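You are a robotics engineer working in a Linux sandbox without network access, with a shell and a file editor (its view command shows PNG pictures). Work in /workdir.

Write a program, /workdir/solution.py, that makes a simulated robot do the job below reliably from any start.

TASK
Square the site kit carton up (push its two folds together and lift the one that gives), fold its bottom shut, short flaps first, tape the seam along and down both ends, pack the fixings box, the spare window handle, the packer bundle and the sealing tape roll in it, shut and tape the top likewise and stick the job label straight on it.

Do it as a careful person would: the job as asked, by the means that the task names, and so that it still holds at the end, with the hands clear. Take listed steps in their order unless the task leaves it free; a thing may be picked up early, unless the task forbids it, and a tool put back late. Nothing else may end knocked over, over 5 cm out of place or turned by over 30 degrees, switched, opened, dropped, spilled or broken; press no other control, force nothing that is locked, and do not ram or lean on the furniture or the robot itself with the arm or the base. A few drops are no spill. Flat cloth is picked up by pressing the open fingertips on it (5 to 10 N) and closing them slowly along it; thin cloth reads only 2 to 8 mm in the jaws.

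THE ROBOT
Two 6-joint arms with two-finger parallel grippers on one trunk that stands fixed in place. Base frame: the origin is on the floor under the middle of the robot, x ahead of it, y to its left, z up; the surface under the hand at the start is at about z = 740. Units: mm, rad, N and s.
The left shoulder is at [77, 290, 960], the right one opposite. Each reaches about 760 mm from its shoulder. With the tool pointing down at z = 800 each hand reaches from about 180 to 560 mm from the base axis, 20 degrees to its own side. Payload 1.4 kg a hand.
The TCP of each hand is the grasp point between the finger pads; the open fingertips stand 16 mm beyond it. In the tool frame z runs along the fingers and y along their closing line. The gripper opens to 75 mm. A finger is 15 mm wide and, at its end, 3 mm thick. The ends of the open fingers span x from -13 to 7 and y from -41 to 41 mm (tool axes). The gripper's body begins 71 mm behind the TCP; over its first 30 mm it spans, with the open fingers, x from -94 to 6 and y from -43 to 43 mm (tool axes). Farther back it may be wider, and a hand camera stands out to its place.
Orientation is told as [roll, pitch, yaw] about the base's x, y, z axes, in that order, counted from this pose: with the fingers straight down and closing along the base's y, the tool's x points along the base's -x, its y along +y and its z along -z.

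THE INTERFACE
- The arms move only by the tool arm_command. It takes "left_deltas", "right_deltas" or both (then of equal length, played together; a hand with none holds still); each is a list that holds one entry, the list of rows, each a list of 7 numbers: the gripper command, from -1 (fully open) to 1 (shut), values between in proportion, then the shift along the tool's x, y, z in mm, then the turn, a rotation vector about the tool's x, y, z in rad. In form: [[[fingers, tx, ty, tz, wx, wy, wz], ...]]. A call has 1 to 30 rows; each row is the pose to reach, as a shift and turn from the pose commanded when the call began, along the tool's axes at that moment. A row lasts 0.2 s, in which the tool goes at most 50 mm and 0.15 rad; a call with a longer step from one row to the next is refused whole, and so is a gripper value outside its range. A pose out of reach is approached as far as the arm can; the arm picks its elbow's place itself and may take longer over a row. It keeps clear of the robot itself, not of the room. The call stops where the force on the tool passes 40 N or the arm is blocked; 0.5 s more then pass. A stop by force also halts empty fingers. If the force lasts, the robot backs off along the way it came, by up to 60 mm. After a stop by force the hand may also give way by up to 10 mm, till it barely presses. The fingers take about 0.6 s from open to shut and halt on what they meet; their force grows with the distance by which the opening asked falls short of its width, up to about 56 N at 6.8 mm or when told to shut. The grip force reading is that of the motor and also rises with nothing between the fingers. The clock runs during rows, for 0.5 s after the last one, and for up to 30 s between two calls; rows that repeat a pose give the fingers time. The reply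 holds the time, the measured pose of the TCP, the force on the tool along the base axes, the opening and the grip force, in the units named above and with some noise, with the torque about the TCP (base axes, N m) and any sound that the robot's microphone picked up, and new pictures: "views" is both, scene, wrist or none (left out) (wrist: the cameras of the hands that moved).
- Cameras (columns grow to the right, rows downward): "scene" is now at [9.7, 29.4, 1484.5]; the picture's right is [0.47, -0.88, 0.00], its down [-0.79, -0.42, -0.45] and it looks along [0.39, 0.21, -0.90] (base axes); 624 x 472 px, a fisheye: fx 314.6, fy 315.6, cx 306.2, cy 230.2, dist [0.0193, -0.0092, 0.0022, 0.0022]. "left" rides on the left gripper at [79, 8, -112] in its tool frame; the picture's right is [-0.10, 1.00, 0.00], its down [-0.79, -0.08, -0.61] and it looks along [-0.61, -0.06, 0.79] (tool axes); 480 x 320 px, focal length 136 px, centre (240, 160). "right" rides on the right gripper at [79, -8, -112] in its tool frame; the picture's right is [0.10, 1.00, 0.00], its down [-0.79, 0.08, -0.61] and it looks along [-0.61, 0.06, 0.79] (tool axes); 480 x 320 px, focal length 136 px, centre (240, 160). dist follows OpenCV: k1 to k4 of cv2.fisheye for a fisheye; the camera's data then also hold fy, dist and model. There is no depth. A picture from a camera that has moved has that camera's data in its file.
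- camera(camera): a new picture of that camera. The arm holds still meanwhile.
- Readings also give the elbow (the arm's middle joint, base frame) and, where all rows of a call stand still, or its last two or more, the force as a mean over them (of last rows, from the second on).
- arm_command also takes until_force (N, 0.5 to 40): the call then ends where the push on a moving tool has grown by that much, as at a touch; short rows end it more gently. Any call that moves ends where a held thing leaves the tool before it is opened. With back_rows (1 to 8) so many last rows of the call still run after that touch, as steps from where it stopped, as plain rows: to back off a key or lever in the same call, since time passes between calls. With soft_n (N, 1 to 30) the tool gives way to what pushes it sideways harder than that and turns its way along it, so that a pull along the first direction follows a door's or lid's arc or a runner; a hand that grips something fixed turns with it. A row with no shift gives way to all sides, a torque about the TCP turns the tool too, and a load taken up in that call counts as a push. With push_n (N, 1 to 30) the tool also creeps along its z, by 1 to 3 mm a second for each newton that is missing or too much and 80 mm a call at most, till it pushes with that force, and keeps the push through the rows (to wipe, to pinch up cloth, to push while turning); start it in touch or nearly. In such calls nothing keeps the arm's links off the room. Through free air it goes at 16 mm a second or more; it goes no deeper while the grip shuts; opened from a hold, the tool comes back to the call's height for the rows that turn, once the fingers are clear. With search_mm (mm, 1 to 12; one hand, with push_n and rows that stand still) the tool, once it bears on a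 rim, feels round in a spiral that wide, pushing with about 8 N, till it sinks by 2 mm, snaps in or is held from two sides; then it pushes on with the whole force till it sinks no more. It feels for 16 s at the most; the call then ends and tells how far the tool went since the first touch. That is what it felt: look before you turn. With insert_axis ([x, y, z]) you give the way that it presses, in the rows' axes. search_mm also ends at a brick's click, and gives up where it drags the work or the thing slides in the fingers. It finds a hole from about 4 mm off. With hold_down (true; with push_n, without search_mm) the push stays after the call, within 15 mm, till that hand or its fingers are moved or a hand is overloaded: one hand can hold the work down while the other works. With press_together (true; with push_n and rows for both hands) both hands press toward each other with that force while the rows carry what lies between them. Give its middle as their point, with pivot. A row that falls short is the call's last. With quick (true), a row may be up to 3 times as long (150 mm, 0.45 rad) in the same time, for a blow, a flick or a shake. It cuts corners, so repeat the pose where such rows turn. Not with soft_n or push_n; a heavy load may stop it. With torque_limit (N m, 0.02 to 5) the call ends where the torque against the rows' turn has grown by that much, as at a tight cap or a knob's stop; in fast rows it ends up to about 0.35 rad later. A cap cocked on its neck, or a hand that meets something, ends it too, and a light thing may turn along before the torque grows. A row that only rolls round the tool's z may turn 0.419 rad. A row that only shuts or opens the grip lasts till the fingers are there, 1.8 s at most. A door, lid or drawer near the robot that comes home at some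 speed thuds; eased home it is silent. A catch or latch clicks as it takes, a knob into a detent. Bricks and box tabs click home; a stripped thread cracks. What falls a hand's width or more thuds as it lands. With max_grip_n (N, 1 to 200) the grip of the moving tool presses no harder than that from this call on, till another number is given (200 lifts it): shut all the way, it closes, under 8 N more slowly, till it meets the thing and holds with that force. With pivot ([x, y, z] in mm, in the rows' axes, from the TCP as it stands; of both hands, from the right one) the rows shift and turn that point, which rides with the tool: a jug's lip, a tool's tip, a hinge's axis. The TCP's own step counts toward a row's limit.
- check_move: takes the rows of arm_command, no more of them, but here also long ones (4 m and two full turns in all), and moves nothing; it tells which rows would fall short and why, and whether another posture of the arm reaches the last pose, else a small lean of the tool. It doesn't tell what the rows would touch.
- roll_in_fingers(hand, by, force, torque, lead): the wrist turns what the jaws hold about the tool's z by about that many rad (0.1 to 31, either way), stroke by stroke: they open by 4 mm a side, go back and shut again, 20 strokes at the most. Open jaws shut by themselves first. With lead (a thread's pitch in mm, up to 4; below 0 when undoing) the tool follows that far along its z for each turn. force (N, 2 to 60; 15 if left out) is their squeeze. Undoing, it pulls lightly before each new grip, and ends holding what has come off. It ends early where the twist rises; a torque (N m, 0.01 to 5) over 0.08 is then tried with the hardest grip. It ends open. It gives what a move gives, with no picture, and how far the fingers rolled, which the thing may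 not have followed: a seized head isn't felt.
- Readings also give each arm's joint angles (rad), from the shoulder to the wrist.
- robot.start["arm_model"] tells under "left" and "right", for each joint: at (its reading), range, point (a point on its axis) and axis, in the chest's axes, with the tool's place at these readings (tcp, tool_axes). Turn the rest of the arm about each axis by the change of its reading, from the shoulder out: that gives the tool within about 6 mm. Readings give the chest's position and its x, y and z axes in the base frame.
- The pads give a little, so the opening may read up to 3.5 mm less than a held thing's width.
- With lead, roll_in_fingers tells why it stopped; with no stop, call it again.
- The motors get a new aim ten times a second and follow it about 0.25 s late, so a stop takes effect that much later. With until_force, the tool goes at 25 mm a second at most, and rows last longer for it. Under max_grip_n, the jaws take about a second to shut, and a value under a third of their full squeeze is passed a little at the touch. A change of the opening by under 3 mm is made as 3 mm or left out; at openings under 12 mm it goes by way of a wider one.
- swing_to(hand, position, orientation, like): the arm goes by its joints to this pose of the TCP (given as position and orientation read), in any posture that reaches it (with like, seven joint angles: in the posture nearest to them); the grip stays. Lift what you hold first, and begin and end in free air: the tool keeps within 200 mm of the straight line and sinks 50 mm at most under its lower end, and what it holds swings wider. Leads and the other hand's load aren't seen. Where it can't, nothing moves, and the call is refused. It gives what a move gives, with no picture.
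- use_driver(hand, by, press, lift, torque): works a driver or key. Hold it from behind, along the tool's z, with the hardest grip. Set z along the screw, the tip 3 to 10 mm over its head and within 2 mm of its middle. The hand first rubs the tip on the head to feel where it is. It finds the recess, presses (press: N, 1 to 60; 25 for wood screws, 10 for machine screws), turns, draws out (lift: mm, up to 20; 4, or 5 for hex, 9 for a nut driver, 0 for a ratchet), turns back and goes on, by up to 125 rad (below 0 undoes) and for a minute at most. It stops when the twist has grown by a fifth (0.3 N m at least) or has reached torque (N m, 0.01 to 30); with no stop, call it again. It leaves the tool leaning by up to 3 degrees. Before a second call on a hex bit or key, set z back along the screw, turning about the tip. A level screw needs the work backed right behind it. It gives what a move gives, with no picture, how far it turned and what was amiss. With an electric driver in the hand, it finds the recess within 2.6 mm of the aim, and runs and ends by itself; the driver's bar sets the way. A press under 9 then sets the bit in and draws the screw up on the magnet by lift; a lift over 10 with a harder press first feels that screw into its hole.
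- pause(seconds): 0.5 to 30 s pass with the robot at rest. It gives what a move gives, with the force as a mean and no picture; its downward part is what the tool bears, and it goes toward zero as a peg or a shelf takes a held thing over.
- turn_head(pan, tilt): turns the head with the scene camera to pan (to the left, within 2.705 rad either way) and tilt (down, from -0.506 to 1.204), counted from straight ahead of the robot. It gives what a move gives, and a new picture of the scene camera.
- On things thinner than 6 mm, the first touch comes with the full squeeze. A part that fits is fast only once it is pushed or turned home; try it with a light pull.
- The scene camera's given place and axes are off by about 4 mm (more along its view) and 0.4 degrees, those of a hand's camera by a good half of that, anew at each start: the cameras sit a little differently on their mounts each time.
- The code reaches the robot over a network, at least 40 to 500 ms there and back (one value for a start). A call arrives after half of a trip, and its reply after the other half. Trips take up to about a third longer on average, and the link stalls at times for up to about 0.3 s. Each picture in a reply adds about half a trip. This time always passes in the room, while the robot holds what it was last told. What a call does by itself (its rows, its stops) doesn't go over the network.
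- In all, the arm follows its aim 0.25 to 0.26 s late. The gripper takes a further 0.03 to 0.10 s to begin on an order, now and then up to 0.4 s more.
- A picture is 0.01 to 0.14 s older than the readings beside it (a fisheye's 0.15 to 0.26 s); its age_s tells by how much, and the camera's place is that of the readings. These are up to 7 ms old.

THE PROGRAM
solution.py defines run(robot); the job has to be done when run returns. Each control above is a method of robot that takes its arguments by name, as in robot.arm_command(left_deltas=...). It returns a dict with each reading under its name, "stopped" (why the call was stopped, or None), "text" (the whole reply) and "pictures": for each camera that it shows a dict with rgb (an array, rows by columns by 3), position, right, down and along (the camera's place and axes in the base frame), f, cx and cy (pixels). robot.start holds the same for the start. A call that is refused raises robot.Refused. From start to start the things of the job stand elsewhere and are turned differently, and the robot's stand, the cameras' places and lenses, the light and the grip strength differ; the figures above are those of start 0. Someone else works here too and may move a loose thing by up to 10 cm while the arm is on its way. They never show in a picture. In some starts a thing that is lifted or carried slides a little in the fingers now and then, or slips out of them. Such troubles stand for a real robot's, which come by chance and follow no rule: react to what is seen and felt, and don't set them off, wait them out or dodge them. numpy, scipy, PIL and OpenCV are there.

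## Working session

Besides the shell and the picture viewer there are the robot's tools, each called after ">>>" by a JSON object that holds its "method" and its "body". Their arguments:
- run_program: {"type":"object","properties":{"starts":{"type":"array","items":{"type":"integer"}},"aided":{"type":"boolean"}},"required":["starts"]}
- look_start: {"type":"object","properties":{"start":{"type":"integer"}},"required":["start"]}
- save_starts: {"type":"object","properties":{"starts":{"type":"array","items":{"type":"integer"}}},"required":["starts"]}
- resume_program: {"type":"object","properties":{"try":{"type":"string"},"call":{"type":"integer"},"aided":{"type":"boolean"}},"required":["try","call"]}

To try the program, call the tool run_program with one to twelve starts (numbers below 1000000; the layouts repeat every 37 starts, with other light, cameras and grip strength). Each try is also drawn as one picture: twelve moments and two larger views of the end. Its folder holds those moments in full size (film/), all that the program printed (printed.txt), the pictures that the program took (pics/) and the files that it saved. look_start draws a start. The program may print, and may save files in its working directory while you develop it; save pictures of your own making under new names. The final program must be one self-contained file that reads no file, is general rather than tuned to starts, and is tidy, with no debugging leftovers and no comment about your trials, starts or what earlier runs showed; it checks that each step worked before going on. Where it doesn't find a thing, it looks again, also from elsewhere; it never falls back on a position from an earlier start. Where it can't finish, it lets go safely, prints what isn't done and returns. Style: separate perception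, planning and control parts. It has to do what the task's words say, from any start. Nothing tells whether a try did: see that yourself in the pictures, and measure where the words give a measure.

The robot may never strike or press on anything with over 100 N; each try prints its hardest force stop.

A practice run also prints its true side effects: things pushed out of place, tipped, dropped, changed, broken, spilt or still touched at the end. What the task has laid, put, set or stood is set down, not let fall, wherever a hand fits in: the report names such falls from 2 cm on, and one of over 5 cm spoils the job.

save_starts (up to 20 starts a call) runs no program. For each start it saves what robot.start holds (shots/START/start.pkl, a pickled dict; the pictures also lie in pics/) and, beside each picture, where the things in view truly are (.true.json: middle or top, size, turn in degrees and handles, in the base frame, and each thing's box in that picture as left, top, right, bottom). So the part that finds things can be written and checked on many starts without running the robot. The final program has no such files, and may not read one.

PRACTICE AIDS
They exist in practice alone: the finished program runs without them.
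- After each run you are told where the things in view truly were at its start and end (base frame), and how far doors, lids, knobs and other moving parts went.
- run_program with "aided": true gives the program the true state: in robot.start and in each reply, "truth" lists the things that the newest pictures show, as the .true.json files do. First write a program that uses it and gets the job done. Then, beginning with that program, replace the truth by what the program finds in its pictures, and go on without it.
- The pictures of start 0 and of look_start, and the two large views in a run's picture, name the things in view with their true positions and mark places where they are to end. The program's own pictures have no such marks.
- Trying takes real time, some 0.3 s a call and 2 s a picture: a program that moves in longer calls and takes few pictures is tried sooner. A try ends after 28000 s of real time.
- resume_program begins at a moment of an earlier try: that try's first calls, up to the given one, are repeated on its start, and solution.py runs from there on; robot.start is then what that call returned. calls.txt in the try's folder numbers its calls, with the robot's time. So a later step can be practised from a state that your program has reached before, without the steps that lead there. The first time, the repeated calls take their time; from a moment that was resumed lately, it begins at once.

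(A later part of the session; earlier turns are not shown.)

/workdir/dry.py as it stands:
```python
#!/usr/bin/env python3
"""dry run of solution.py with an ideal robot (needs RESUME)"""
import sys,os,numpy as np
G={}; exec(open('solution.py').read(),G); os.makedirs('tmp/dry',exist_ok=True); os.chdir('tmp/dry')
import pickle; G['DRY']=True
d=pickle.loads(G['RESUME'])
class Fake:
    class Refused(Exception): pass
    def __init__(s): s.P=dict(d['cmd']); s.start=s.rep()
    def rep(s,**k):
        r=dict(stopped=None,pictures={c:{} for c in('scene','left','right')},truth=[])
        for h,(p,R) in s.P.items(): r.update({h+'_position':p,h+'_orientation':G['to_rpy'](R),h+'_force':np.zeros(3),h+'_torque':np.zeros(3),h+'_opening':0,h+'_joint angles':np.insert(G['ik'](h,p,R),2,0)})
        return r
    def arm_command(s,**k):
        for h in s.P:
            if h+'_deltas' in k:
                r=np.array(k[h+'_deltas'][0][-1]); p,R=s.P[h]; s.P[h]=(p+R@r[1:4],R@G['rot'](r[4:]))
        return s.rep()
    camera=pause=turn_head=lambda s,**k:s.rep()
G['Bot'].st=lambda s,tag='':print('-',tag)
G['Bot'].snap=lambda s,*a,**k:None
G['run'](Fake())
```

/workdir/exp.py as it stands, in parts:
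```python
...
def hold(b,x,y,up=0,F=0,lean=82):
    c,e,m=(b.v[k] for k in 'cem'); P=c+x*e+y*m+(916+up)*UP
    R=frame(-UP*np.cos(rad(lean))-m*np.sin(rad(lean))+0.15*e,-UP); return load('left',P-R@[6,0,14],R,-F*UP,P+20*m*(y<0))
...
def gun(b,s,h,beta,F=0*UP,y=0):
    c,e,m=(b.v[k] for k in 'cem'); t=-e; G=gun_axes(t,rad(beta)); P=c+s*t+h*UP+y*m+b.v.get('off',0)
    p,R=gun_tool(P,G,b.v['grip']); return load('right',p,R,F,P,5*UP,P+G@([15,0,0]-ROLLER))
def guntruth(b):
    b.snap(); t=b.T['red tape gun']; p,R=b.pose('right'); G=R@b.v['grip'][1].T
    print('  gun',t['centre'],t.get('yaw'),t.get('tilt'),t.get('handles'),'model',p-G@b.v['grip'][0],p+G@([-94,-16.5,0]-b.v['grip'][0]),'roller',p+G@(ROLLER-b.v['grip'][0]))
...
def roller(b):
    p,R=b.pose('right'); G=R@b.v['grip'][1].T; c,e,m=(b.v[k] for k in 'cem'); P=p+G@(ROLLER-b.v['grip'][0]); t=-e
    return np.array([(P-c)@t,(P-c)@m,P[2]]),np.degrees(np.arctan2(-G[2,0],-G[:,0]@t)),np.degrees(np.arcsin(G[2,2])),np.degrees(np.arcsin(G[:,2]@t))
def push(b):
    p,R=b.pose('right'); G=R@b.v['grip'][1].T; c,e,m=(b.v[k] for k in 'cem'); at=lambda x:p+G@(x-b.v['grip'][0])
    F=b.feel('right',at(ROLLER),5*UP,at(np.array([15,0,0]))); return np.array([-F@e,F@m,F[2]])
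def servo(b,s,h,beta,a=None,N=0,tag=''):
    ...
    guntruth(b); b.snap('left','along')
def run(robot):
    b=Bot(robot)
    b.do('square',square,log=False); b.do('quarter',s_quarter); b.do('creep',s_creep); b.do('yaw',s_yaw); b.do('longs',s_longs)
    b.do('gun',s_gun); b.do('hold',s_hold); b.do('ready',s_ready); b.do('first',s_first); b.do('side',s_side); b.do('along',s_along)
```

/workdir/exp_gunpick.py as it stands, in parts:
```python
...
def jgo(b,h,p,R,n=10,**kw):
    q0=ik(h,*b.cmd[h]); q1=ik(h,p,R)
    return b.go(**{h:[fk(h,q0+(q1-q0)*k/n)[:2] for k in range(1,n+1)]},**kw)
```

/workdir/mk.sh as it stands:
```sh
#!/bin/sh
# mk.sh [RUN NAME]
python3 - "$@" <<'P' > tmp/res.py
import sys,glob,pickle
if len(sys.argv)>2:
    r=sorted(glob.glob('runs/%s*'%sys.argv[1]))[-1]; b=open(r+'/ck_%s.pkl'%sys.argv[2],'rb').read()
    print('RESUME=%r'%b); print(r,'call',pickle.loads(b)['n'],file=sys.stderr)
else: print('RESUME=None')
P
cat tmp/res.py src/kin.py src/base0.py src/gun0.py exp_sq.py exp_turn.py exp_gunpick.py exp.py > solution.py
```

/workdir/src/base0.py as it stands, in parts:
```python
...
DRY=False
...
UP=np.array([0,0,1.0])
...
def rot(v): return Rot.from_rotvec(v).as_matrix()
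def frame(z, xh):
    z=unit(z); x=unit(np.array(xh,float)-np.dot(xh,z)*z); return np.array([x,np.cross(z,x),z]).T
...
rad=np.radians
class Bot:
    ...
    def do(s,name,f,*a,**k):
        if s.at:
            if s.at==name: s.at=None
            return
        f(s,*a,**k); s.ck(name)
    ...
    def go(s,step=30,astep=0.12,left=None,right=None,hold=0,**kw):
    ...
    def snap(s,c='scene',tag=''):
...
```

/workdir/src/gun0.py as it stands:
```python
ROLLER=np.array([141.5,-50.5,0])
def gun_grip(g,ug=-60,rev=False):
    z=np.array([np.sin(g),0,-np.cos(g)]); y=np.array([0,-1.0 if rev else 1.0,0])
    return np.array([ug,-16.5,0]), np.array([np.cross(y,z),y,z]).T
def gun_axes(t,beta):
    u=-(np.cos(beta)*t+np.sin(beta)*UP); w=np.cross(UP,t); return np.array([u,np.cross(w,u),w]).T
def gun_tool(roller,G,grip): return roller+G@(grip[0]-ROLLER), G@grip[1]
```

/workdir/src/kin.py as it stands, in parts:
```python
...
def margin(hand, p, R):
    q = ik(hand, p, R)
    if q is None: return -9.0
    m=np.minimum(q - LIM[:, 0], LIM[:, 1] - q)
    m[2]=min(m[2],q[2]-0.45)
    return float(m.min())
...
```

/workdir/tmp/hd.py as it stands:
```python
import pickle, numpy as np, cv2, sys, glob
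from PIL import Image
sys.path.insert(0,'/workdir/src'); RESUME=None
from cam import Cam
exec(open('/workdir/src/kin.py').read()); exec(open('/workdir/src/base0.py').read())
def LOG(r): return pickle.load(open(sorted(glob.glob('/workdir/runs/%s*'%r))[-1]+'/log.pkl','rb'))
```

```bash
cd /workdir; head -24 runs/038_start3/printed.txt | cut -c1-130 | grep -v seek; python3 - <<'E'
s=open('exp.py').read()
a=s.index('def run(')
s=s[:a]+'''def s_second(b):
    s0=b.v['s0']; s1=s0+251; h0=b.v['h0']; s=100; r=roller(b)[0]
    while r[2]>h0-7 and s<160 and not DRY: s+=6; r=servo(b,s,h0,45,90,3,'over')
    print('edge at',r,s1); s1=min(r[0]+1,s1+10)
    for a in (120,150,180): r=servo(b,s1-12+12*np.sin(rad(a)-np.pi/2),h0-12+12*np.cos(rad(a)-np.pi/2),45,a,4,'corner')
    h=h0-12
    while h>h0-12-55: h-=8; r=servo(b,s1,h,45,180,4,'down')
    guntruth(b); b.v.update(s1=s1,h1=h)
def s_cut(b):
    for be in (52,58,64,70,76): r=servo(b,b.v['s1'],b.v['h1'],be,180,3,'tilt')
    guntruth(b)
    for k in range(1,6): r=servo(b,b.v['s1']+8*k,b.v['h1']-2*k,70,tag='pull')
    guntruth(b)
    b.go(right=gun(b,b.v['s1']+60,b.v['h1']+20,50,y=-30),step=8); b.go(right=gun(b,b.v['s1']+30,b.v['h1']+20,50,y=-160),step=15);b.snap(); b.snap('left')
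'''+s[a:].rstrip()+"; b.do('second',s_second); b.do('cut',s_cut)\n"
open('exp.py','w').write(s)
E
./mk.sh 038 along; ./dry.py | grep '!'
```

```text
  #131 press aim -116 868 b88 | at [-113.    3.  879.] b88 roll-0 yaw-0 push [ 3.8  0.4 -0.5] L [428. -29. 929.] 
  #132 up aim -113 874 b88 | at [-113.    2.  880.] b87 roll-0 yaw-0 push [ 3.4 -0.  -0.6] L [428. -29. 929.] 
  #133 up aim -113 880 b88 | at [-113.    1.  882.] b87 roll-0 yaw-0 push [ 3.6 -0.5 -0.2] L [428. -29. 929.] 
  #134 up aim -113 886 b88 | at [-113.    1.  891.] b87 roll-0 yaw-0 push [ 3.5 -0.3 -0.1] L [428. -29. 929.] 
  #135 up aim -113 892 b88 | at [-113.    0.  899.] b87 roll-0 yaw-0 push [ 3.5 -0.1 -0.5] L [428. -29. 929.] 
  #136 up aim -113 898 b88 | at [-113.    0.  904.] b87 roll-1 yaw-0 push [ 3.6 -0.2 -0.8] L [428. -29. 929.] 
  #137 up aim -113 904 b88 | at [-108.    1.  917.] b88 roll-1 yaw-0 push [ 3.1  0.4 -1.3] L [428. -29. 929.] 
  #138 up aim -108 910 b88 | at [-108.    1.  918.] b88 roll-1 yaw-0 push [ 3.3  0.2 -1.4] L [428. -29. 929.] 
  #139 up aim -108 916 b88 | at [-106.   -0.  925.] b88 roll-1 yaw-0 push [ 3.2  0.3 -1.4] L [428. -29. 929.] 
  #140 up aim -106 922 b88 | at [-58.  -2. 930.] b95 roll-1 yaw-2 push [ 0.8  0.1 -1.1] L [428. -29. 929.] 
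#141  [scene] in[415. -13. 906.]/171 bbf=90 fbf=86 rbf=90
  gun [543.0, -35.0, 1067.0] 166.0 91 [[533.0, -35.0, 1161.0]] model [ 533.96  -31.97 1066.36] [ 525.78  -31.97 1161.45] roller [4
  #142 top aim -89 928 b85 | at [-76.  -0. 928.] b88 roll-0 yaw-1 push [-0.6  0.2 -4.2] L [428. -29. 929.] 
  #143 top aim -81 928 b85 | at [-76.  -2. 926.] b86 roll-0 yaw-1 push [-0.4 -0.2 -4.2] L [428. -29. 929.] rip
  #144 top aim -73 928 b85 | at [-75.  -2. 926.] b85 roll-0 yaw-0 push [-0.  -0.2 -5.1] L [428. -29. 929.] 
  #145 top aim -65 928 b85 | at [-73.  -2. 925.] b85 roll-0 yaw0 push [ 0.3 -0.1 -5.8] L [428. -29. 928.] runs/038_start3 call 164
```

>>> {"method": "resume_program", "body": {"try": "runs/038_start3", "call": 164, "aided": true}}

```text
start 3: the program ran to its end; ended at 454 s after 32 calls; force stops 0; side effects: site carton front bottom is still touched; site gun is still touched; picture: runs/039_start3/film.png
truly, at the start (base frame, mm): fixings box middle [391.0, 160.0, 756.0], turned 27.0 degrees; site kit carton inside top [413.0, -34.0, 818.0], turned -91.0 degrees; spare window handle middle [500.0, 365.0, 749.0], turned 68.0 degrees; packer bundle middle [597.0, 163.0, 752.0], turned 154.0 degrees; sealing tape roll middle [398.0, 319.0, 750.0], turned -102.0 degrees; job label middle [707.0, 185.0, 815.0], turned -100.0 degrees; site kit carton front bottom flap middle [369.0, -33.0, 742.0], turned to 0.0 degrees (shut 90.0, open 0.0); site kit carton left bottom flap middle [373.0, 2.0, 748.0], turned to 0.0 degrees (shut 90.0, open 0.0); site kit carton back bottom flap middle [367.0, -183.0, 751.0], turned to 0.0 degrees (shut 90.0, open 0.0); site kit carton left wall middle [456.0, 1.0, 748.0], turned to 2.0 degrees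 (shut 90.0, open 0.0); site kit carton back wall middle [453.0, -184.0, 751.0], turned to 178.0 degrees (shut 90.0, open 0.0); site kit carton front top flap middle [541.0, -35.0, 742.0], turned to 0.0 degrees (shut 90.0, open 0.0); site kit carton left top flap middle [538.0, 0.0, 748.0], turned to 0.0 degrees (shut 90.0, open 0.0); site kit carton back top flap middle [540.0, -185.0, 751.0], turned to 0.0 degrees (shut 90.0, open 0.0)
truly, at the end (base frame, mm): site kit carton middle [427.0, 63.0, 864.0], turned 171.0 degrees; fixings box middle [390.0, 162.0, 756.0], turned 24.0 degrees; site kit carton inside top [415.0, -13.0, 906.0], turned 171.0 degrees; spare window handle middle [500.0, 365.0, 749.0], turned 68.0 degrees; packer bundle middle [597.0, 163.0, 752.0], turned 154.0 degrees; sealing tape roll middle [398.0, 319.0, 750.0], turned -102.0 degrees; job label middle [707.0, 185.0, 815.0], turned -100.0 degrees; site kit carton front bottom flap middle [421.0, 25.0, 912.0], turned to 90.3 degrees (shut 90.0, open 0.0); red tape gun middle [172.0, -136.0, 1018.0], turned -10.0 degrees; site kit carton back bottom flap middle [405.0, -51.0, 912.0], turned to 90.3 degrees (shut 90.0, open 0.0); site kit carton right bottom flap middle [340.0, -2.0, 908.0], turned to 90.0 degrees (shut 90.0, open 0.0); site kit carton front top flap middle [427.0, 61.0, 778.0], turned to 2.3 degrees (shut 90.0, open 0.0); site kit carton right wall middle [303.0, 4.0, 864.0], turned to 88.3 degrees (shut 90.0, open 0.0); site kit carton right top flap middle [303.0, 4.0, 782.0], turned to 0.0 degrees (shut 90.0, open 0.0); label feeder middle [732.0, 181.0, 777.0], turned -100.0 degrees
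truly, parts that move: site kit carton front bottom flap turns from 90 (shut) to 0 (open) degrees: 0 at the start, 0 to 90.3 on the way, 90.3 at the end; site kit carton left bottom flap turns from 90 (shut) to 0 (open) degrees: 0 at the start, 0 to 90 on the way, 90 at the end; site kit carton back bottom flap turns from 90 (shut) to 0 (open) degrees: 0 at the start, 0 to 90.3 on the way, 90.3 at the end; site kit carton left wall turns from 90 (shut) to 0 (open) degrees: 2 at the start, 2 to 88.3 on the way, 88.3 at the end; site kit carton back wall turns from 90 (shut) to 0 (open) degrees: 178 at the start, 91.7 to 178 on the way, 91.7 at the end; site kit carton front top flap turns from 90 (shut) to 0 (open) degrees: 0 at the start, 0 to 2.4 on the way, 2.3 at the end; site kit carton left top flap turns from 90 (shut) to 0 (open) degrees: 0 at the start, 0 to 0 on the way, 0 at the end; site kit carton back top flap turns from 90 (shut) to 0 (open) degrees: 0 at the start, 0 to 0 on the way, 0 at the end
.1 -0.9] L [435.  51. 928.] 
  #175 down aim 145 892 b45 | at [112.   5. 926.] b40 roll-3 yaw4 push [-1.3  0.5 -2.7] L [435.  51. 928.] 
  #176 down aim 145 884 b45 | at [109.   5. 925.] b39 roll-3 yaw4 push [-0.2 -0.3 -3.6] L [435.  51. 928.] 
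  #177 down aim 145 876 b45 | at [107.   6. 924.] b38 roll-4 yaw4 push [-0.9  0.5 -5.8] L [435.  51. 928.] 
  #178 down aim 145 868 b45 | at [104.   7. 922.] b38 roll-5 yaw4 push [-1.5  1.1 -8.6] L [435.  51. 928.] rip
  #179 down aim 145 860 b45 | at [103.   8. 920.] b37 roll-6 yaw4 push [ -1.1   0.9 -11. ] L [435.  51. 928.] 
#180  [scene] fbf=90 lbf=90 bbf=90 rbf=90 lw=88 ftf=2
  gun [235.0, 16.0, 1043.0] -9.0 92 [[148.0, 32.0, 1078.0]] model [ 231.55   16.86 1045.03] [ 147.73   31.41 1088.29] roller [314.73  10.65 920.07]
== ck second 180
  #181 tilt aim 145 860 b52 | at [ 96.  11. 921.] b42 roll-6 yaw2 push [  2.6  -1.7 -10.8] L [435.  51. 928.] 
  #182 tilt aim 145 860 b58 | at [ 92.  12. 918.] b47 roll-6 yaw2 push [ 3.4 -3.3 -9.6] L [435.  51. 928.] 
  #183 tilt aim 145 860 b64 | at [ 88.  12. 920.] b52 roll-7 yaw2 push [ 2.6 -3.3 -8.9] L [435.  51. 928.] rip
  #184 tilt aim 145 860 b70 | at [ 80.  12. 922.] b57 roll-8 yaw1 push [ 2.1 -3.2 -8.3] L [435.  51. 928.] 
  #185 tilt aim 145 860 b76 | at [ 69.  11. 926.] b60 roll-8 yaw1 push [ 1.1 -2.  -9.2] L [435.  51. 928.] 
#186  [scene] fbf=90 lbf=90 bbf=90 rbf=90 lw=88 ftf=2
  gun [326.0, -11.0, 1073.0] 2.0 97 [[261.0, -9.0, 1142.0]] model [ 320.55   -8.53 1072.6 ] [ 259.44   -8.26 1145.91] roller [348.79   8.35 926.  ]
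  #187 pull aim 153 858 b70 | at [110.  21. 932.] b60 roll-10 yaw-1 push [ 2.  -3.1 -3. ] L [435.  51. 928.] rip, rip
  #188 pull aim 161 856 b70 | at [118.  22. 932.] b60 roll-11 yaw-1 push [ 2.7 -4.2 -2.1] L [435.  51. 928.] 
  #189 pull aim 169 854 b70 | at [154.   2. 888.] b66 roll-6 yaw-1 push [ 0.6 -2.  -1.3] L [435.  51. 928.] 
  #190 pull aim 177 852 b70 | at [170. -13. 865.] b69 roll-2 yaw-0 push [ 0.6 -1.7  0.6] L [435.  51. 928.] 
  #191 pull aim 185 850 b70 | at [179. -11. 862.] b69 roll-2 yaw-0 push [ 0.1 -0.1 -0.8] L [435.  51. 928.] 
#192  [scene] in[415. -13. 906.]/171 fbf=90 lbf=90 bbf=90 lw=88 ftf=2
  gun [238.0, -5.0, 1006.0] -9.0 89 [[186.0, 3.0, 1085.0]] model [ 232.06    0.34 1012.25] [ 183.26    5.47 1094.11] roller [236.13   4.27 862.12]
   NOTE heard snap
#195  [scene] in[415. -13. 906.]/171 fbf=90 lbf=90 bbf=90 rbf=90 lw=88 ftf=2
#196  [left] in[415. -13. 906.]/171 fbf=90 lbf=90 bbf=90 rbf=90 lw=88 ftf=2
== ck cut 196
```

```bash
cd /workdir; head -12 runs/039_start3/printed.txt | cut -c1-130 ; rm -f tmp/m.png; ./sheet.py 039 5 1.5 all 170,150,370,400; python3 - <<'E'
from PIL import Image
a=Image.open('/workdir/runs/039_start3/film.png'); print(a.size)
import os; print(sorted(os.listdir('/workdir/runs/039_start3/film')))
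E
```

```text
  #165 over aim 106 928 b45 | at [114.   6. 929.] b47 roll-1 yaw-1 push [-0.1 -0.  -3.1] L [435.  51. 928.] rip
  #166 over aim 112 928 b45 | at [118.   3. 929.] b46 roll-1 yaw-1 push [-0.5  0.2 -3.5] L [435.  51. 928.] 
  #167 over aim 118 928 b45 | at [121.   0. 928.] b46 roll-0 yaw-1 push [ 0.9 -1.9 -1.3] L [435.  51. 928.] 
  #168 over aim 124 928 b45 | at [128.   0. 927.] b46 roll-0 yaw-1 push [ 1.3 -2.  -1.1] L [435.  51. 928.] 
  #169 over aim 130 928 b45 | at [144.  -5. 911.] b48 roll1 yaw-2 push [ 1.2 -2.3  0.4] L [435.  51. 928.] 
edge at [144.04  -5.03 911.14] 138.32366758538058
  #170 corner aim 139 926 b45 | at [142. -18. 907.] b47 roll3 yaw1 push [-0.3 -0.8 -0.5] L [435.  51. 928.] 
  #171 corner aim 143 922 b45 | at [140. -13. 907.] b45 roll3 yaw1 push [-1.5 -0.6  0.6] L [435.  51. 928.] 
  #172 corner aim 145 916 b45 | at [115.  -3. 935.] b40 roll-0 yaw4 push [ 0.5 -1.   0.4] L [435.  51. 928.] 
  #173 down aim 145 908 b45 | at [114.  -1. 932.] b40 roll-1 yaw4 push [-0.2 -0.3 -0.3] L [435.  51. 928.] 
  #174 down aim 145 900 b45 | at [114.   1. 927.] b40 roll-1 yaw4 push [-0.5 -0.1 -0.9] L [435.  51. 928.] 
  #175 down aim 145 892 b45 | at [112.   5. 926.] b40 roll-3 yaw4 push [-1.3  0.5 -2.7] L [435.  51. 928.] 
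(1280, 1000)
['00_358s.png', '01_378s.png', '02_378s.png', '03_398s.png', '04_420s.png', '05_431s.png', '06_431s.png', '07_440s.png', '08_448s.png', '09_454s.png', '10_454s.png', '11_454s.png']
```

View /workdir/tmp/m.png

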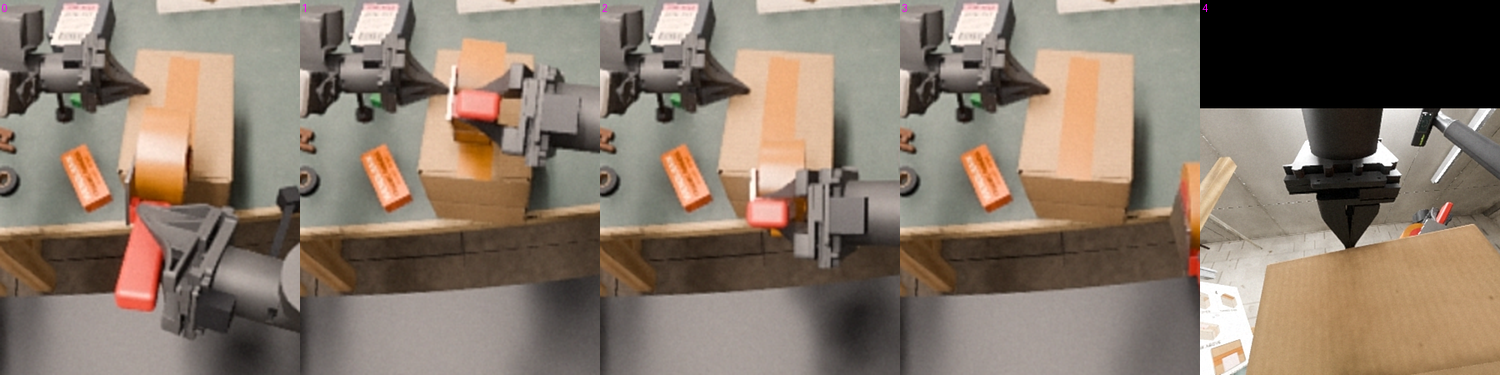

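View /workdir/runs/039_start3/film.png

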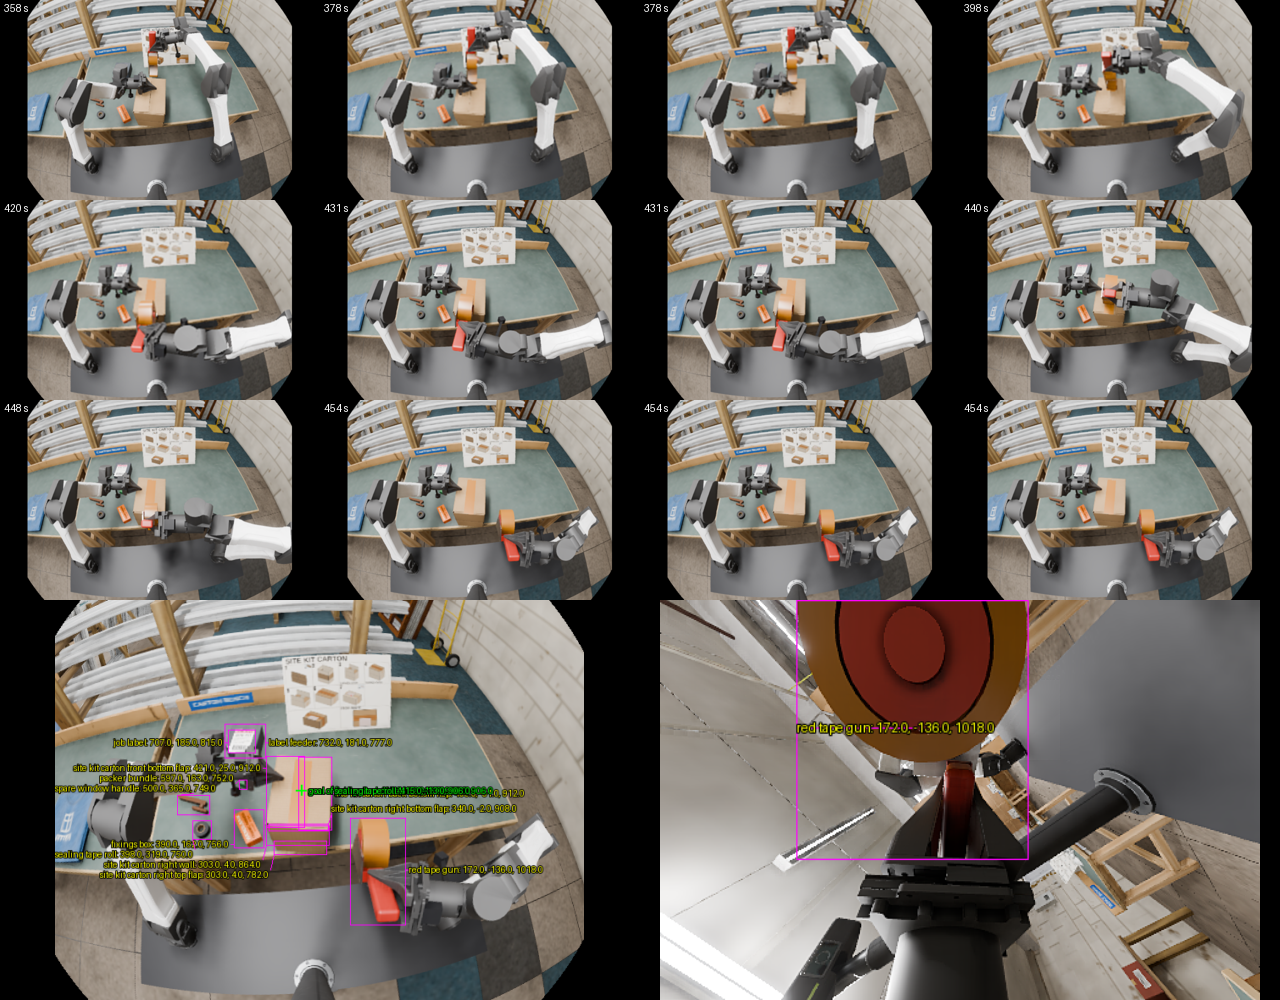

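```bash
cd /workdir
python3 - <<'E'
s=open('exp.py').read()
a=s.index('def s_second('); b=s.index('def run(')
s=s[:a]+'''def s_second(b):
    s0=b.v['s0']; s1=s0+251; h0=b.v['h0']; s=100; r=roller(b)[0]
    while s<s1-18: s+=6; r=servo(b,s,h0,45,90,3,'over')
    for a in (110,135,160,180): r=servo(b,s1-12+10*np.sin(rad(a)-np.pi/2),h0-12+10*np.cos(rad(a)-np.pi/2),45,tag='corner')
    h=h0-12
    for N in (0.5,1,2,3,3,3,3): h-=7; r=servo(b,s1,h,45,180,N,'down')
    guntruth(b); b.v.update(s1=s1,h1=h)
def s_cut(b):
    for be in (50,55,60,65,70,75): r=servo(b,b.v['s1'],b.v['h1'],be,180,3,'tilt')
    guntruth(b)
    for k in range(1,12):
        r=servo(b,b.v['s1']+8*k,b.v['h1']-2*k,70,tag='pull')
    guntruth(b)
    b.go(right=gun(b,b.v['s1']+30,b.v['h1']+20,50,y=-160),step=15);b.snap(); b.snap('left')
def look(b,h,eye,at,roll):
    "put the wrist camera at eye, looking at a point"
    best=None
    for r in np.arange(-180,180,15):
        Rc=frame(np.array(at,float)-eye,-UP)@rot([0,0,rad(r)]); R=Rc@frame([-0.15,0,1],[1,0,0]).T; p=eye-R@[79,0,-112]; m=margin(h,p,R)
        if best is None or m>best[0]: best=(m,p,R)
    print('look',best[0]); jgo(b,h,*best[1:]); b.snap(h,'look')
def s_look(b):
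    b.go(left=hold(b,10,55,up=60)); b.snap()
    c,e,m=(b.v[k] for k in 'cem')
    look(b,'left',c-260*e+150*m+1020*UP,c-113*e+890*UP,0)
    look(b,'left',c+130*m+1150*UP,c+890*UP,0)
'''+s[b:].rstrip()+"; b.do('look',s_look)\n"
open('exp.py','w').write(s)
E
./mk.sh 038 along; ./dry.py | grep '!\|look'
```

```text
look 0.787549682100106
look 0.21675143683387277
== ck look 200runs/038_start3 call 164
```

>>> {"method": "resume_program", "body": {"try": "runs/038_start3", "call": 164, "aided": true}}

```text
start 3: the program ran to its end; ended at 470 s after 44 calls; force stops 0; side effects: site gun is still touched; picture: runs/040_start3/film.png
truly, at the start (base frame, mm): fixings box middle [391.0, 160.0, 756.0], turned 27.0 degrees; site kit carton inside top [413.0, -34.0, 818.0], turned -91.0 degrees; spare window handle middle [500.0, 365.0, 749.0], turned 68.0 degrees; packer bundle middle [597.0, 163.0, 752.0], turned 154.0 degrees; sealing tape roll middle [398.0, 319.0, 750.0], turned -102.0 degrees; job label middle [707.0, 185.0, 815.0], turned -100.0 degrees; site kit carton front bottom flap middle [369.0, -33.0, 742.0], turned to 0.0 degrees (shut 90.0, open 0.0); site kit carton left bottom flap middle [373.0, 2.0, 748.0], turned to 0.0 degrees (shut 90.0, open 0.0); site kit carton back bottom flap middle [367.0, -183.0, 751.0], turned to 0.0 degrees (shut 90.0, open 0.0); site kit carton left wall middle [456.0, 1.0, 748.0], turned to 2.0 degrees (shut 90.0, open 0.0); site kit carton back wall middle [453.0, -184.0, 751.0], turned to 178.0 degrees (shut 90.0, open 0.0); site kit carton front top flap middle [541.0, -35.0, 742.0], turned to 0.0 degrees (shut 90.0, open 0.0); site kit carton left top flap middle [538.0, 0.0, 748.0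], turned to 0.0 degrees (shut 90.0, open 0.0); site kit carton back top flap middle [540.0, -185.0, 751.0], turned to 0.0 degrees (shut 90.0, open 0.0)
truly, at the end (base frame, mm): site kit carton middle [427.0, 60.0, 864.0], turned 173.0 degrees; fixings box middle [390.0, 162.0, 756.0], turned 24.0 degrees; site kit carton inside top [418.0, -17.0, 906.0], turned 173.0 degrees; spare window handle middle [500.0, 365.0, 749.0], turned 68.0 degrees; packer bundle middle [597.0, 163.0, 752.0], turned 154.0 degrees; sealing tape roll middle [398.0, 319.0, 750.0], turned -102.0 degrees; job label middle [707.0, 185.0, 815.0], turned -100.0 degrees; red tape gun middle [178.0, -140.0, 1023.0], turned -11.0 degrees; site kit carton front bottom flap middle [423.0, 22.0, 912.0], turned to 90.3 degrees (shut 90.0, open 0.0); site kit carton right bottom flap middle [343.0, -9.0, 908.0], turned to 90.0 degrees (shut 90.0, open 0.0); site kit carton left bottom flap middle [489.0, -24.0, 908.0], turned to 90.0 degrees (shut 90.0, open 0.0); site kit carton back bottom flap middle [410.0, -55.0, 912.0], turned to 90.0 degrees (shut 90.0, open 0.0); site kit carton right wall middle [305.0, -4.0, 864.0], turned to 88.3 degrees (shut 90.0, open 0.0); site kit carton front top flap middle [427.0, 58.0, 778.0], turned to 2.0 degrees (shut 90.0, open 0.0); site kit carton back wall middle [405.0, -92.0, 864.0], turned to 91.7 degrees (shut 90.0, open 0.0); site kit carton right top flap middle [305.0, -3.0, 782.0], turned to 0.0 degrees (shut 90.0, open 0.0)
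truly, parts that move: site kit carton front bottom flap turns from 90 (shut) to 0 (open) degrees: 0 at the start, 0 to 90.3 on the way, 90.3 at the end; site kit carton left bottom flap turns from 90 (shut) to 0 (open) degrees: 0 at the start, 0 to 90 on the way, 90 at the end; site kit carton back bottom flap turns from 90 (shut) to 0 (open) degrees: 0 at the start, 0 to 90.1 on the way, 90 at the end; site kit carton left wall turns from 90 (shut) to 0 (open) degrees: 2 at the start, 2 to 88.3 on the way, 88.3 at the end; site kit carton back wall turns from 90 (shut) to 0 (open) degrees: 178 at the start, 91.7 to 178 on the way, 91.7 at the end; site kit carton front top flap turns from 90 (shut) to 0 (open) degrees: 0 at the start, 0 to 3.7 on the way, 2 at the end; site kit carton left top flap turns from 90 (shut) to 0 (open) degrees: 0 at the start, 0 to 0 on the way, 0 at the end; site kit carton back top flap turns from 90 (shut) to 0 (open) degrees: 0 at the start, 0 to 0 on the way, 0 at the end
28.] snap
  #183 tilt aim 138 867 b60 | at [139.  10. 864.] b59 roll-0 yaw-1 push [-1.7 -2.3  1.9] L [435.  51. 928.] 
  #184 tilt aim 138 867 b65 | at [136.   6. 869.] b64 roll-1 yaw-0 push [-2.2 -1.2  0.8] L [436.  51. 928.] 
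  #185 tilt aim 138 867 b70 | at [138.   7. 873.] b69 roll-1 yaw-1 push [-2.7 -1.2  0.4] L [436.  51. 928.] 
  #186 tilt aim 138 867 b75 | at [139.   8. 877.] b74 roll-2 yaw-1 push [-2.9 -1.7  0.4] L [436.  51. 928.] 
#187  [scene] fbf=90 lbf=90 bbf=90 ftf=3
  gun [288.0, 7.0, 1022.0] -6.0 90 [[245.0, 12.0, 1106.0]] model [ 286.88    9.59 1027.24] [ 244.71   12.09 1112.82] roller [278.77  16.26 877.36]
  #188 pull aim 146 865 b70 | at [146.   1. 872.] b70 roll-1 yaw0 push [-1.1  1.5 -2.6] L [436.  51. 928.] 
  #189 pull aim 154 863 b70 | at [152.   2. 871.] b70 roll-1 yaw-0 push [-0.3  0.5 -1.2] L [436.  51. 928.] 
  #190 pull aim 162 861 b70 | at [158.   1. 869.] b69 roll-1 yaw-0 push [ 0.2 -0.6  0.1] L [436.  51. 928.] 
  #191 pull aim 170 859 b70 | at [164.  -0. 866.] b69 roll-1 yaw-0 push [ 0.9 -1.9  1.7] L [436.  51. 928.] 
  #192 pull aim 178 857 b70 | at [174.   0. 864.] b69 roll-1 yaw-0 push [ 0.5 -1.3  0.9] L [436.  51. 928.] 
  #193 pull aim 186 855 b70 | at [181.   1. 864.] b69 roll-1 yaw-0 push [ 0.7 -1.5  1.2] L [436.  51. 928.] 
  #194 pull aim 194 853 b70 | at [190.   1. 861.] b69 roll-1 yaw-1 push [ 1.  -2.9  2.7] L [436.  51. 928.] 
  #195 pull aim 202 851 b70 | at [198.  -0. 859.] b69 roll-1 yaw-0 push [ 0.9 -2.2  2. ] L [436.  51. 928.] 
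  #196 pull aim 210 849 b70 | at [206.   1. 859.] b69 roll-1 yaw-0 push [ 0.4 -0.8  0.4] L [436.  51. 928.] 
  #197 pull aim 218 847 b70 | at [215.  -1. 854.] b69 roll-1 yaw-0 push [ 0.5 -0.8  0.5] L [436.  51. 928.] 
  #198 pull aim 226 845 b70 | at [224.   0. 853.] b70 roll-1 yaw-1 push [ 0.6 -1.9  1.6] L [436.  51. 928.] 
#199  [scene] in[418. -14. 906.]/173 fbf=90 lbf=90 bbf=90 rbf=90 ftf=3
  gun [199.0, 14.0, 996.0] -12.0 88 [[147.0, 23.0, 1075.0]] model [ 191.55   19.92 1003.16] [ 143.5    25.55 1085.43] roller [194.14  22.32 852.96]
#201  [scene] in[418. -14. 906.]/173 fbf=90 lbf=90 bbf=90 rbf=90 ftf=3
#202  [left] in[418. -14. 906.]/173 fbf=90 lbf=90 bbf=90 rbf=90 lw=88 ftf=3
== ck cut 202
#204  [scene] in[418. -17. 906.]/173 fbf=90 lbf=90 bbf=90 rbf=90 lw=88 ftf=2
look 0.787549682100106
#206 look [left] in[418. -17. 906.]/173 rbf=90 fbf=90 bbf=90 lbf=90 ftf=2
look 0.21675143683387277
#208 look [left] in[418. -17. 906.]/173 fbf=90 rbf=90 lbf=90 bbf=90 ftf=2
== ck look 208
```

```bash
cd /workdir; head -24 runs/040_start3/printed.txt | cut -c1-130 ; python3 - <<'E'
exec(open('tmp/hd.py').read())
L=LOG('040')
a=cv2.resize(L[-4 if L[-4]['cam']=='scene' else -3]['pic']['rgb'][160:320,190:350],(640,640),interpolation=cv2.INTER_CUBIC)
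b=np.vstack([L[-2]['pic']['rgb'],L[-1]['pic']['rgb']])
Image.fromarray(np.hstack([a,b])).save('tmp/m.png')
E
```

```text
  #165 over aim 106 928 b45 | at [115.   6. 929.] b46 roll-1 yaw-1 push [-0.8  1.  -4.1] L [435.  51. 928.] rip
  #166 over aim 112 928 b45 | at [116.   3. 929.] b46 roll-1 yaw-1 push [ 0.7 -1.7 -1.5] L [435.  51. 928.] 
  #167 over aim 118 928 b45 | at [122.   1. 928.] b46 roll-0 yaw-1 push [ 1.5 -2.3 -0.9] L [435.  51. 928.] 
  #168 over aim 124 928 b45 | at [138.  -2. 918.] b48 roll1 yaw-2 push [ 0.5 -1.4 -0.8] L [435.  51. 928.] 
  #169 corner aim 130 925 b45 | at [130.   0. 929.] b45 roll-1 yaw-0 push [ 1.3 -2.   1.8] L [435.  51. 928.] 
  #170 corner aim 133 923 b45 | at [134.   1. 930.] b45 roll-1 yaw-0 push [ 1.4 -2.1  1.7] L [435.  51. 928.] 
  #171 corner aim 136 919 b45 | at [135.  -1. 925.] b45 roll-1 yaw-0 push [ 1.5 -2.   1.7] L [435.  51. 928.] 
  #172 corner aim 136 916 b45 | at [136.   1. 924.] b45 roll-1 yaw-0 push [ 1.5 -2.1  1.6] L [435.  51. 928.] 
  #173 down aim 138 909 b45 | at [135.   1. 920.] b45 roll-1 yaw0 push [ 0.3 -1.   0.5] L [435.  51. 928.] 
  #174 down aim 138 902 b45 | at [134.   4. 920.] b44 roll-3 yaw0 push [-1.4  0.2 -1.5] L [435.  51. 928.] 
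  #175 down aim 138 895 b45 | at [133.   6. 920.] b44 roll-4 yaw0 push [-3.4  1.6 -3.9] L [435.  51. 928.] 
  #176 down aim 138 888 b45 | at [134.   9. 919.] b44 roll-5 yaw0 push [-5.2  2.1 -6.6] L [435.  51. 928.] 
  #177 down aim 138 881 b45 | at [136.  12. 917.] b44 roll-6 yaw-1 push [-4.6  1.2 -8.2] L [435.  51. 928.] 
  #178 down aim 138 874 b45 | at [143. -51. 834.] b46 roll8 yaw0 push [-0.4 -1.3 -0.3] L [435.  51. 928.] 
  #179 down aim 138 867 b45 | at [140. -27. 836.] b46 roll6 yaw1 push [-1.1 -0.5  1.1] L [435.  51. 928.] 
#180  [scene] in[415. -13. 906.]/171 fbf=90 bbf=90 rbf=90 ftf=2
  gun [216.0, 4.0, 965.0] -16.0 81 [[138.0, 22.0, 1016.0]] model [214.15   6.09 971.77] [ 139.11   24.64 1027.75] roller [272.74 -
== ck second 180
  #181 tilt aim 138 867 b50 | at [138.   6. 858.] b50 roll1 yaw-0 push [-1.3 -1.7  1.2] L [435.  51. 928.] 
   NOTE heard snap
  #182 tilt aim 138 867 b55 | at [138.   9. 861.] b55 roll0 yaw-0 push [-1.7 -1.9  1.8] L [435.  51. 928.] snap
  #183 tilt aim 138 867 b60 | at [139.  10. 864.] b59 roll-0 yaw-1 push [-1.7 -2.3  1.9] L [435.  51. 928.] 
  #184 tilt aim 138 867 b65 | at [136.   6. 869.] b64 roll-1 yaw-0 push [-2.2 -1.2  0.8] L [436.  51. 928.] 
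  #185 tilt aim 138 867 b70 | at [138.   7. 873.] b69 roll-1 yaw-1 push [-2.7 -1.2  0.4] L [436.  51. 928.] 
```

View /workdir/tmp/m.png

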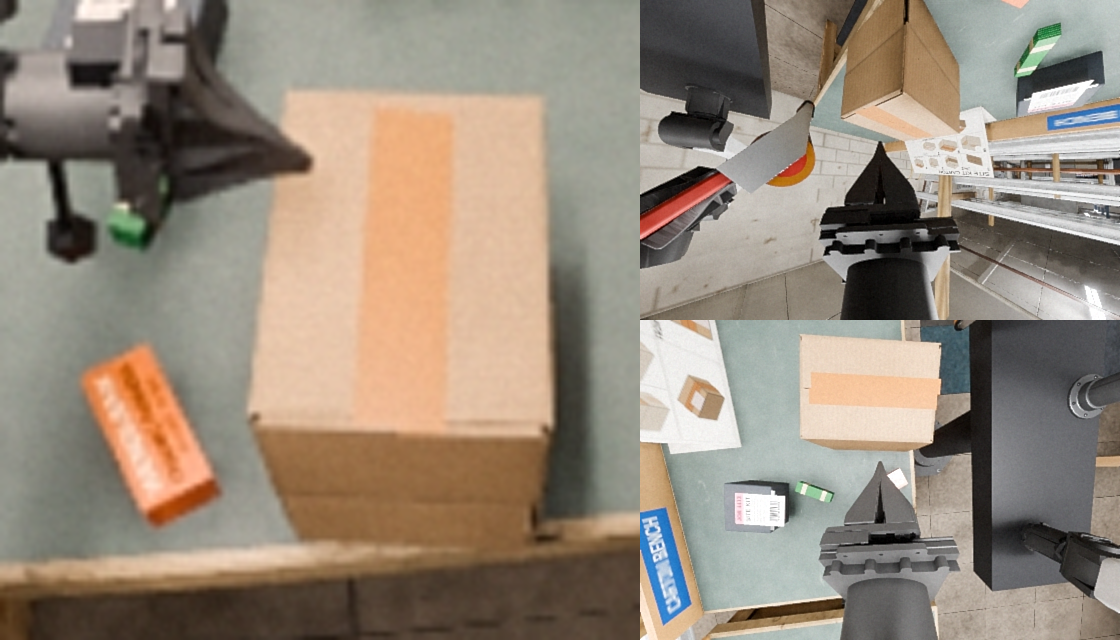

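```bash
cd /workdir
python3 - <<'E'
s=open('exp.py').read()
a=s.index('def run(')
s=s[:a]+'''def put(b,s,h,beta,y=0,F=0*UP,free=(1,1,1),tol=None,tag='',n=8):
    c,e,m=(b.v[k] for k in 'cem'); B=np.array([-e,m,UP]).T
    for k in range(n):
        tr=b.v.setdefault('trim',np.zeros(3))
        b.go(right=gun(b,s+tr[0],h+tr[2],beta,B@F,y+tr[1]),step=8,astep=0.05,hold=1)
        r=roller(b); err=([s,y,h]-r[0])*np.array(free); b.v['trim']=tr+np.clip(0.6*err,-6,6)
        print('  #%d %s aim %.0f %.0f %.0f b%.0f | at'%(b.n,tag,s,y,h,beta),r[0].round(1),'b%.0f r%.0f y%.0f'%r[1:],'tr',tr.round(),'F',push(b).round(1),b.last.get('heard',''))
        if tol is None or np.abs(err).max()<tol or DRY: break
    return r[0]
def s_test(b):
    b.go(right=[gun(b,170,960,50,y=-120),gun(b,-60,960,65,y=-60)],step=20)
    put(b,-90,940,65,-50,tol=1.5,tag='hover'); h=940
    for k in range(8):
        h-=3; r=put(b,-90,h,65,-50,free=(1,1,0),tag='down')
        if r[2]-h>4: break
    h=r[2]; s=-90
    for N in (0.3,0.7,1.0,1.5,2,2.5,3,4):
        s+=15; put(b,s,h,65,-50,F=-N*UP,free=(1,1,0),tag='N%.1f'%N)
    b.snap()
    for k in range(1,14):
        put(b,s,h+8*k,65,-50,tag='lift')
        if 'snap' in str(b.last.get('heard')): break
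    b.go(right=gun(b,100,1000,50,y=-200)); b.snap()
    b.go(left=hold(b,10,55,up=60)); c,e,m=(b.v[k] for k in 'cem')
    look(b,'left',c+130*m+1150*UP,c+890*UP,0)
    look(b,'left',c+210*e+140*m+1000*UP,c+113*e+890*UP,0)
'''+s[a:].replace("b.do('look',s_look)","b.do('test',s_test)")
open('exp.py','w').write(s)
E
./mk.sh 040 cut; ./dry.py | grep '!\|look'
```

```text
   !margin right -0.52 [ 192.83 -176.74 1191.82]
look 0.21675143683387277
look -9.0runs/040_start3 call 202
Traceback (most recent call last):
  File "/workdir/./dry.py", line 22, in <module>
    G['run'](Fake())
    ~~~~~~~~^^^^^^^^
  File "<string>", line 448, in run
  File "<string>", line 88, in do
  File "<string>", line 444, in s_test
  File "<string>", line 413, in look
  File "<string>", line 275, in jgo
TypeError: unsupported operand type(s) for -: 'NoneType' and 'float'
```

```bash
cd /workdir; python3 - <<'E'
s=open('exp.py').read()
s=s.replace("""    for r in np.arange(-180,180,15):
        Rc=frame(np.array(at,float)-eye,-UP)@rot([0,0,rad(r)]); R=Rc@frame([-0.15,0,1],[1,0,0]).T;""","""    for r,v in [(r,v) for r in np.arange(-180,180,15) for v in ([-.15,0,1],[0,.7,1],[0,-.7,1],[-.5,1,1],[-.5,-1,1],[-1,1.6,1],[-1,-1.6,1])]:
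        Rc=frame(np.array(at,float)-eye,-UP)@rot([0,0,rad(r)]); R=Rc@frame(v,[1,0,0]).T;""").replace("        if best is None or m>best[0]:","        if p[2]>950 and (best is None or m>best[0]):")
s=s.replace("gun(b,170,960,50,y=-120)","gun(b,100,950,45,y=-120)").replace("c+210*e+140*m+1000*UP","c+180*e+130*m+980*UP").replace("gun(b,100,1000,50,y=-200)","gun(b,60,970,50,y=-230)")
open('exp.py','w').write(s)
E
./mk.sh 040 cut; ./dry.py | grep '!\|look'
```

```text
   !margin right -0.99 [ 228.2  -216.27 1153.23]
look 0.8254656773420681
look 0.8475147241720371runs/040_start3 call 202
```

```bash
cd /workdir; sed -i 's/b.go(right=\[gun(b,100,950,45,y=-120),gun(b,-60,960,65,y=-60)\],step=20)/b.go(right=[gun(b,140,920,45,y=-110),gun(b,100,960,45,y=-70),gun(b,-60,960,65,y=-60)],step=20)/; s/gun(b,60,970,50,y=-230)/gun(b,-60,970,50,y=-230)/' exp.py; ./mk.sh 040 cut; ./dry.py | grep '!\|look'
```

```text
   !margin right -0.36 [ 345.54 -230.97 1167.17]
look 0.8254656773420681
look 0.8475147241720371runs/040_start3 call 202
```

```bash
cd /workdir; sed -i 's/gun(b,-60,970,50,y=-230)/gun(b,-130,970,60,y=-190)/' exp.py; ./mk.sh 040 cut; ./dry.py | grep '!\|look'
```

```text
look 0.8254656773420681
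look 0.8475147241720371runs/040_start3 call 202
```

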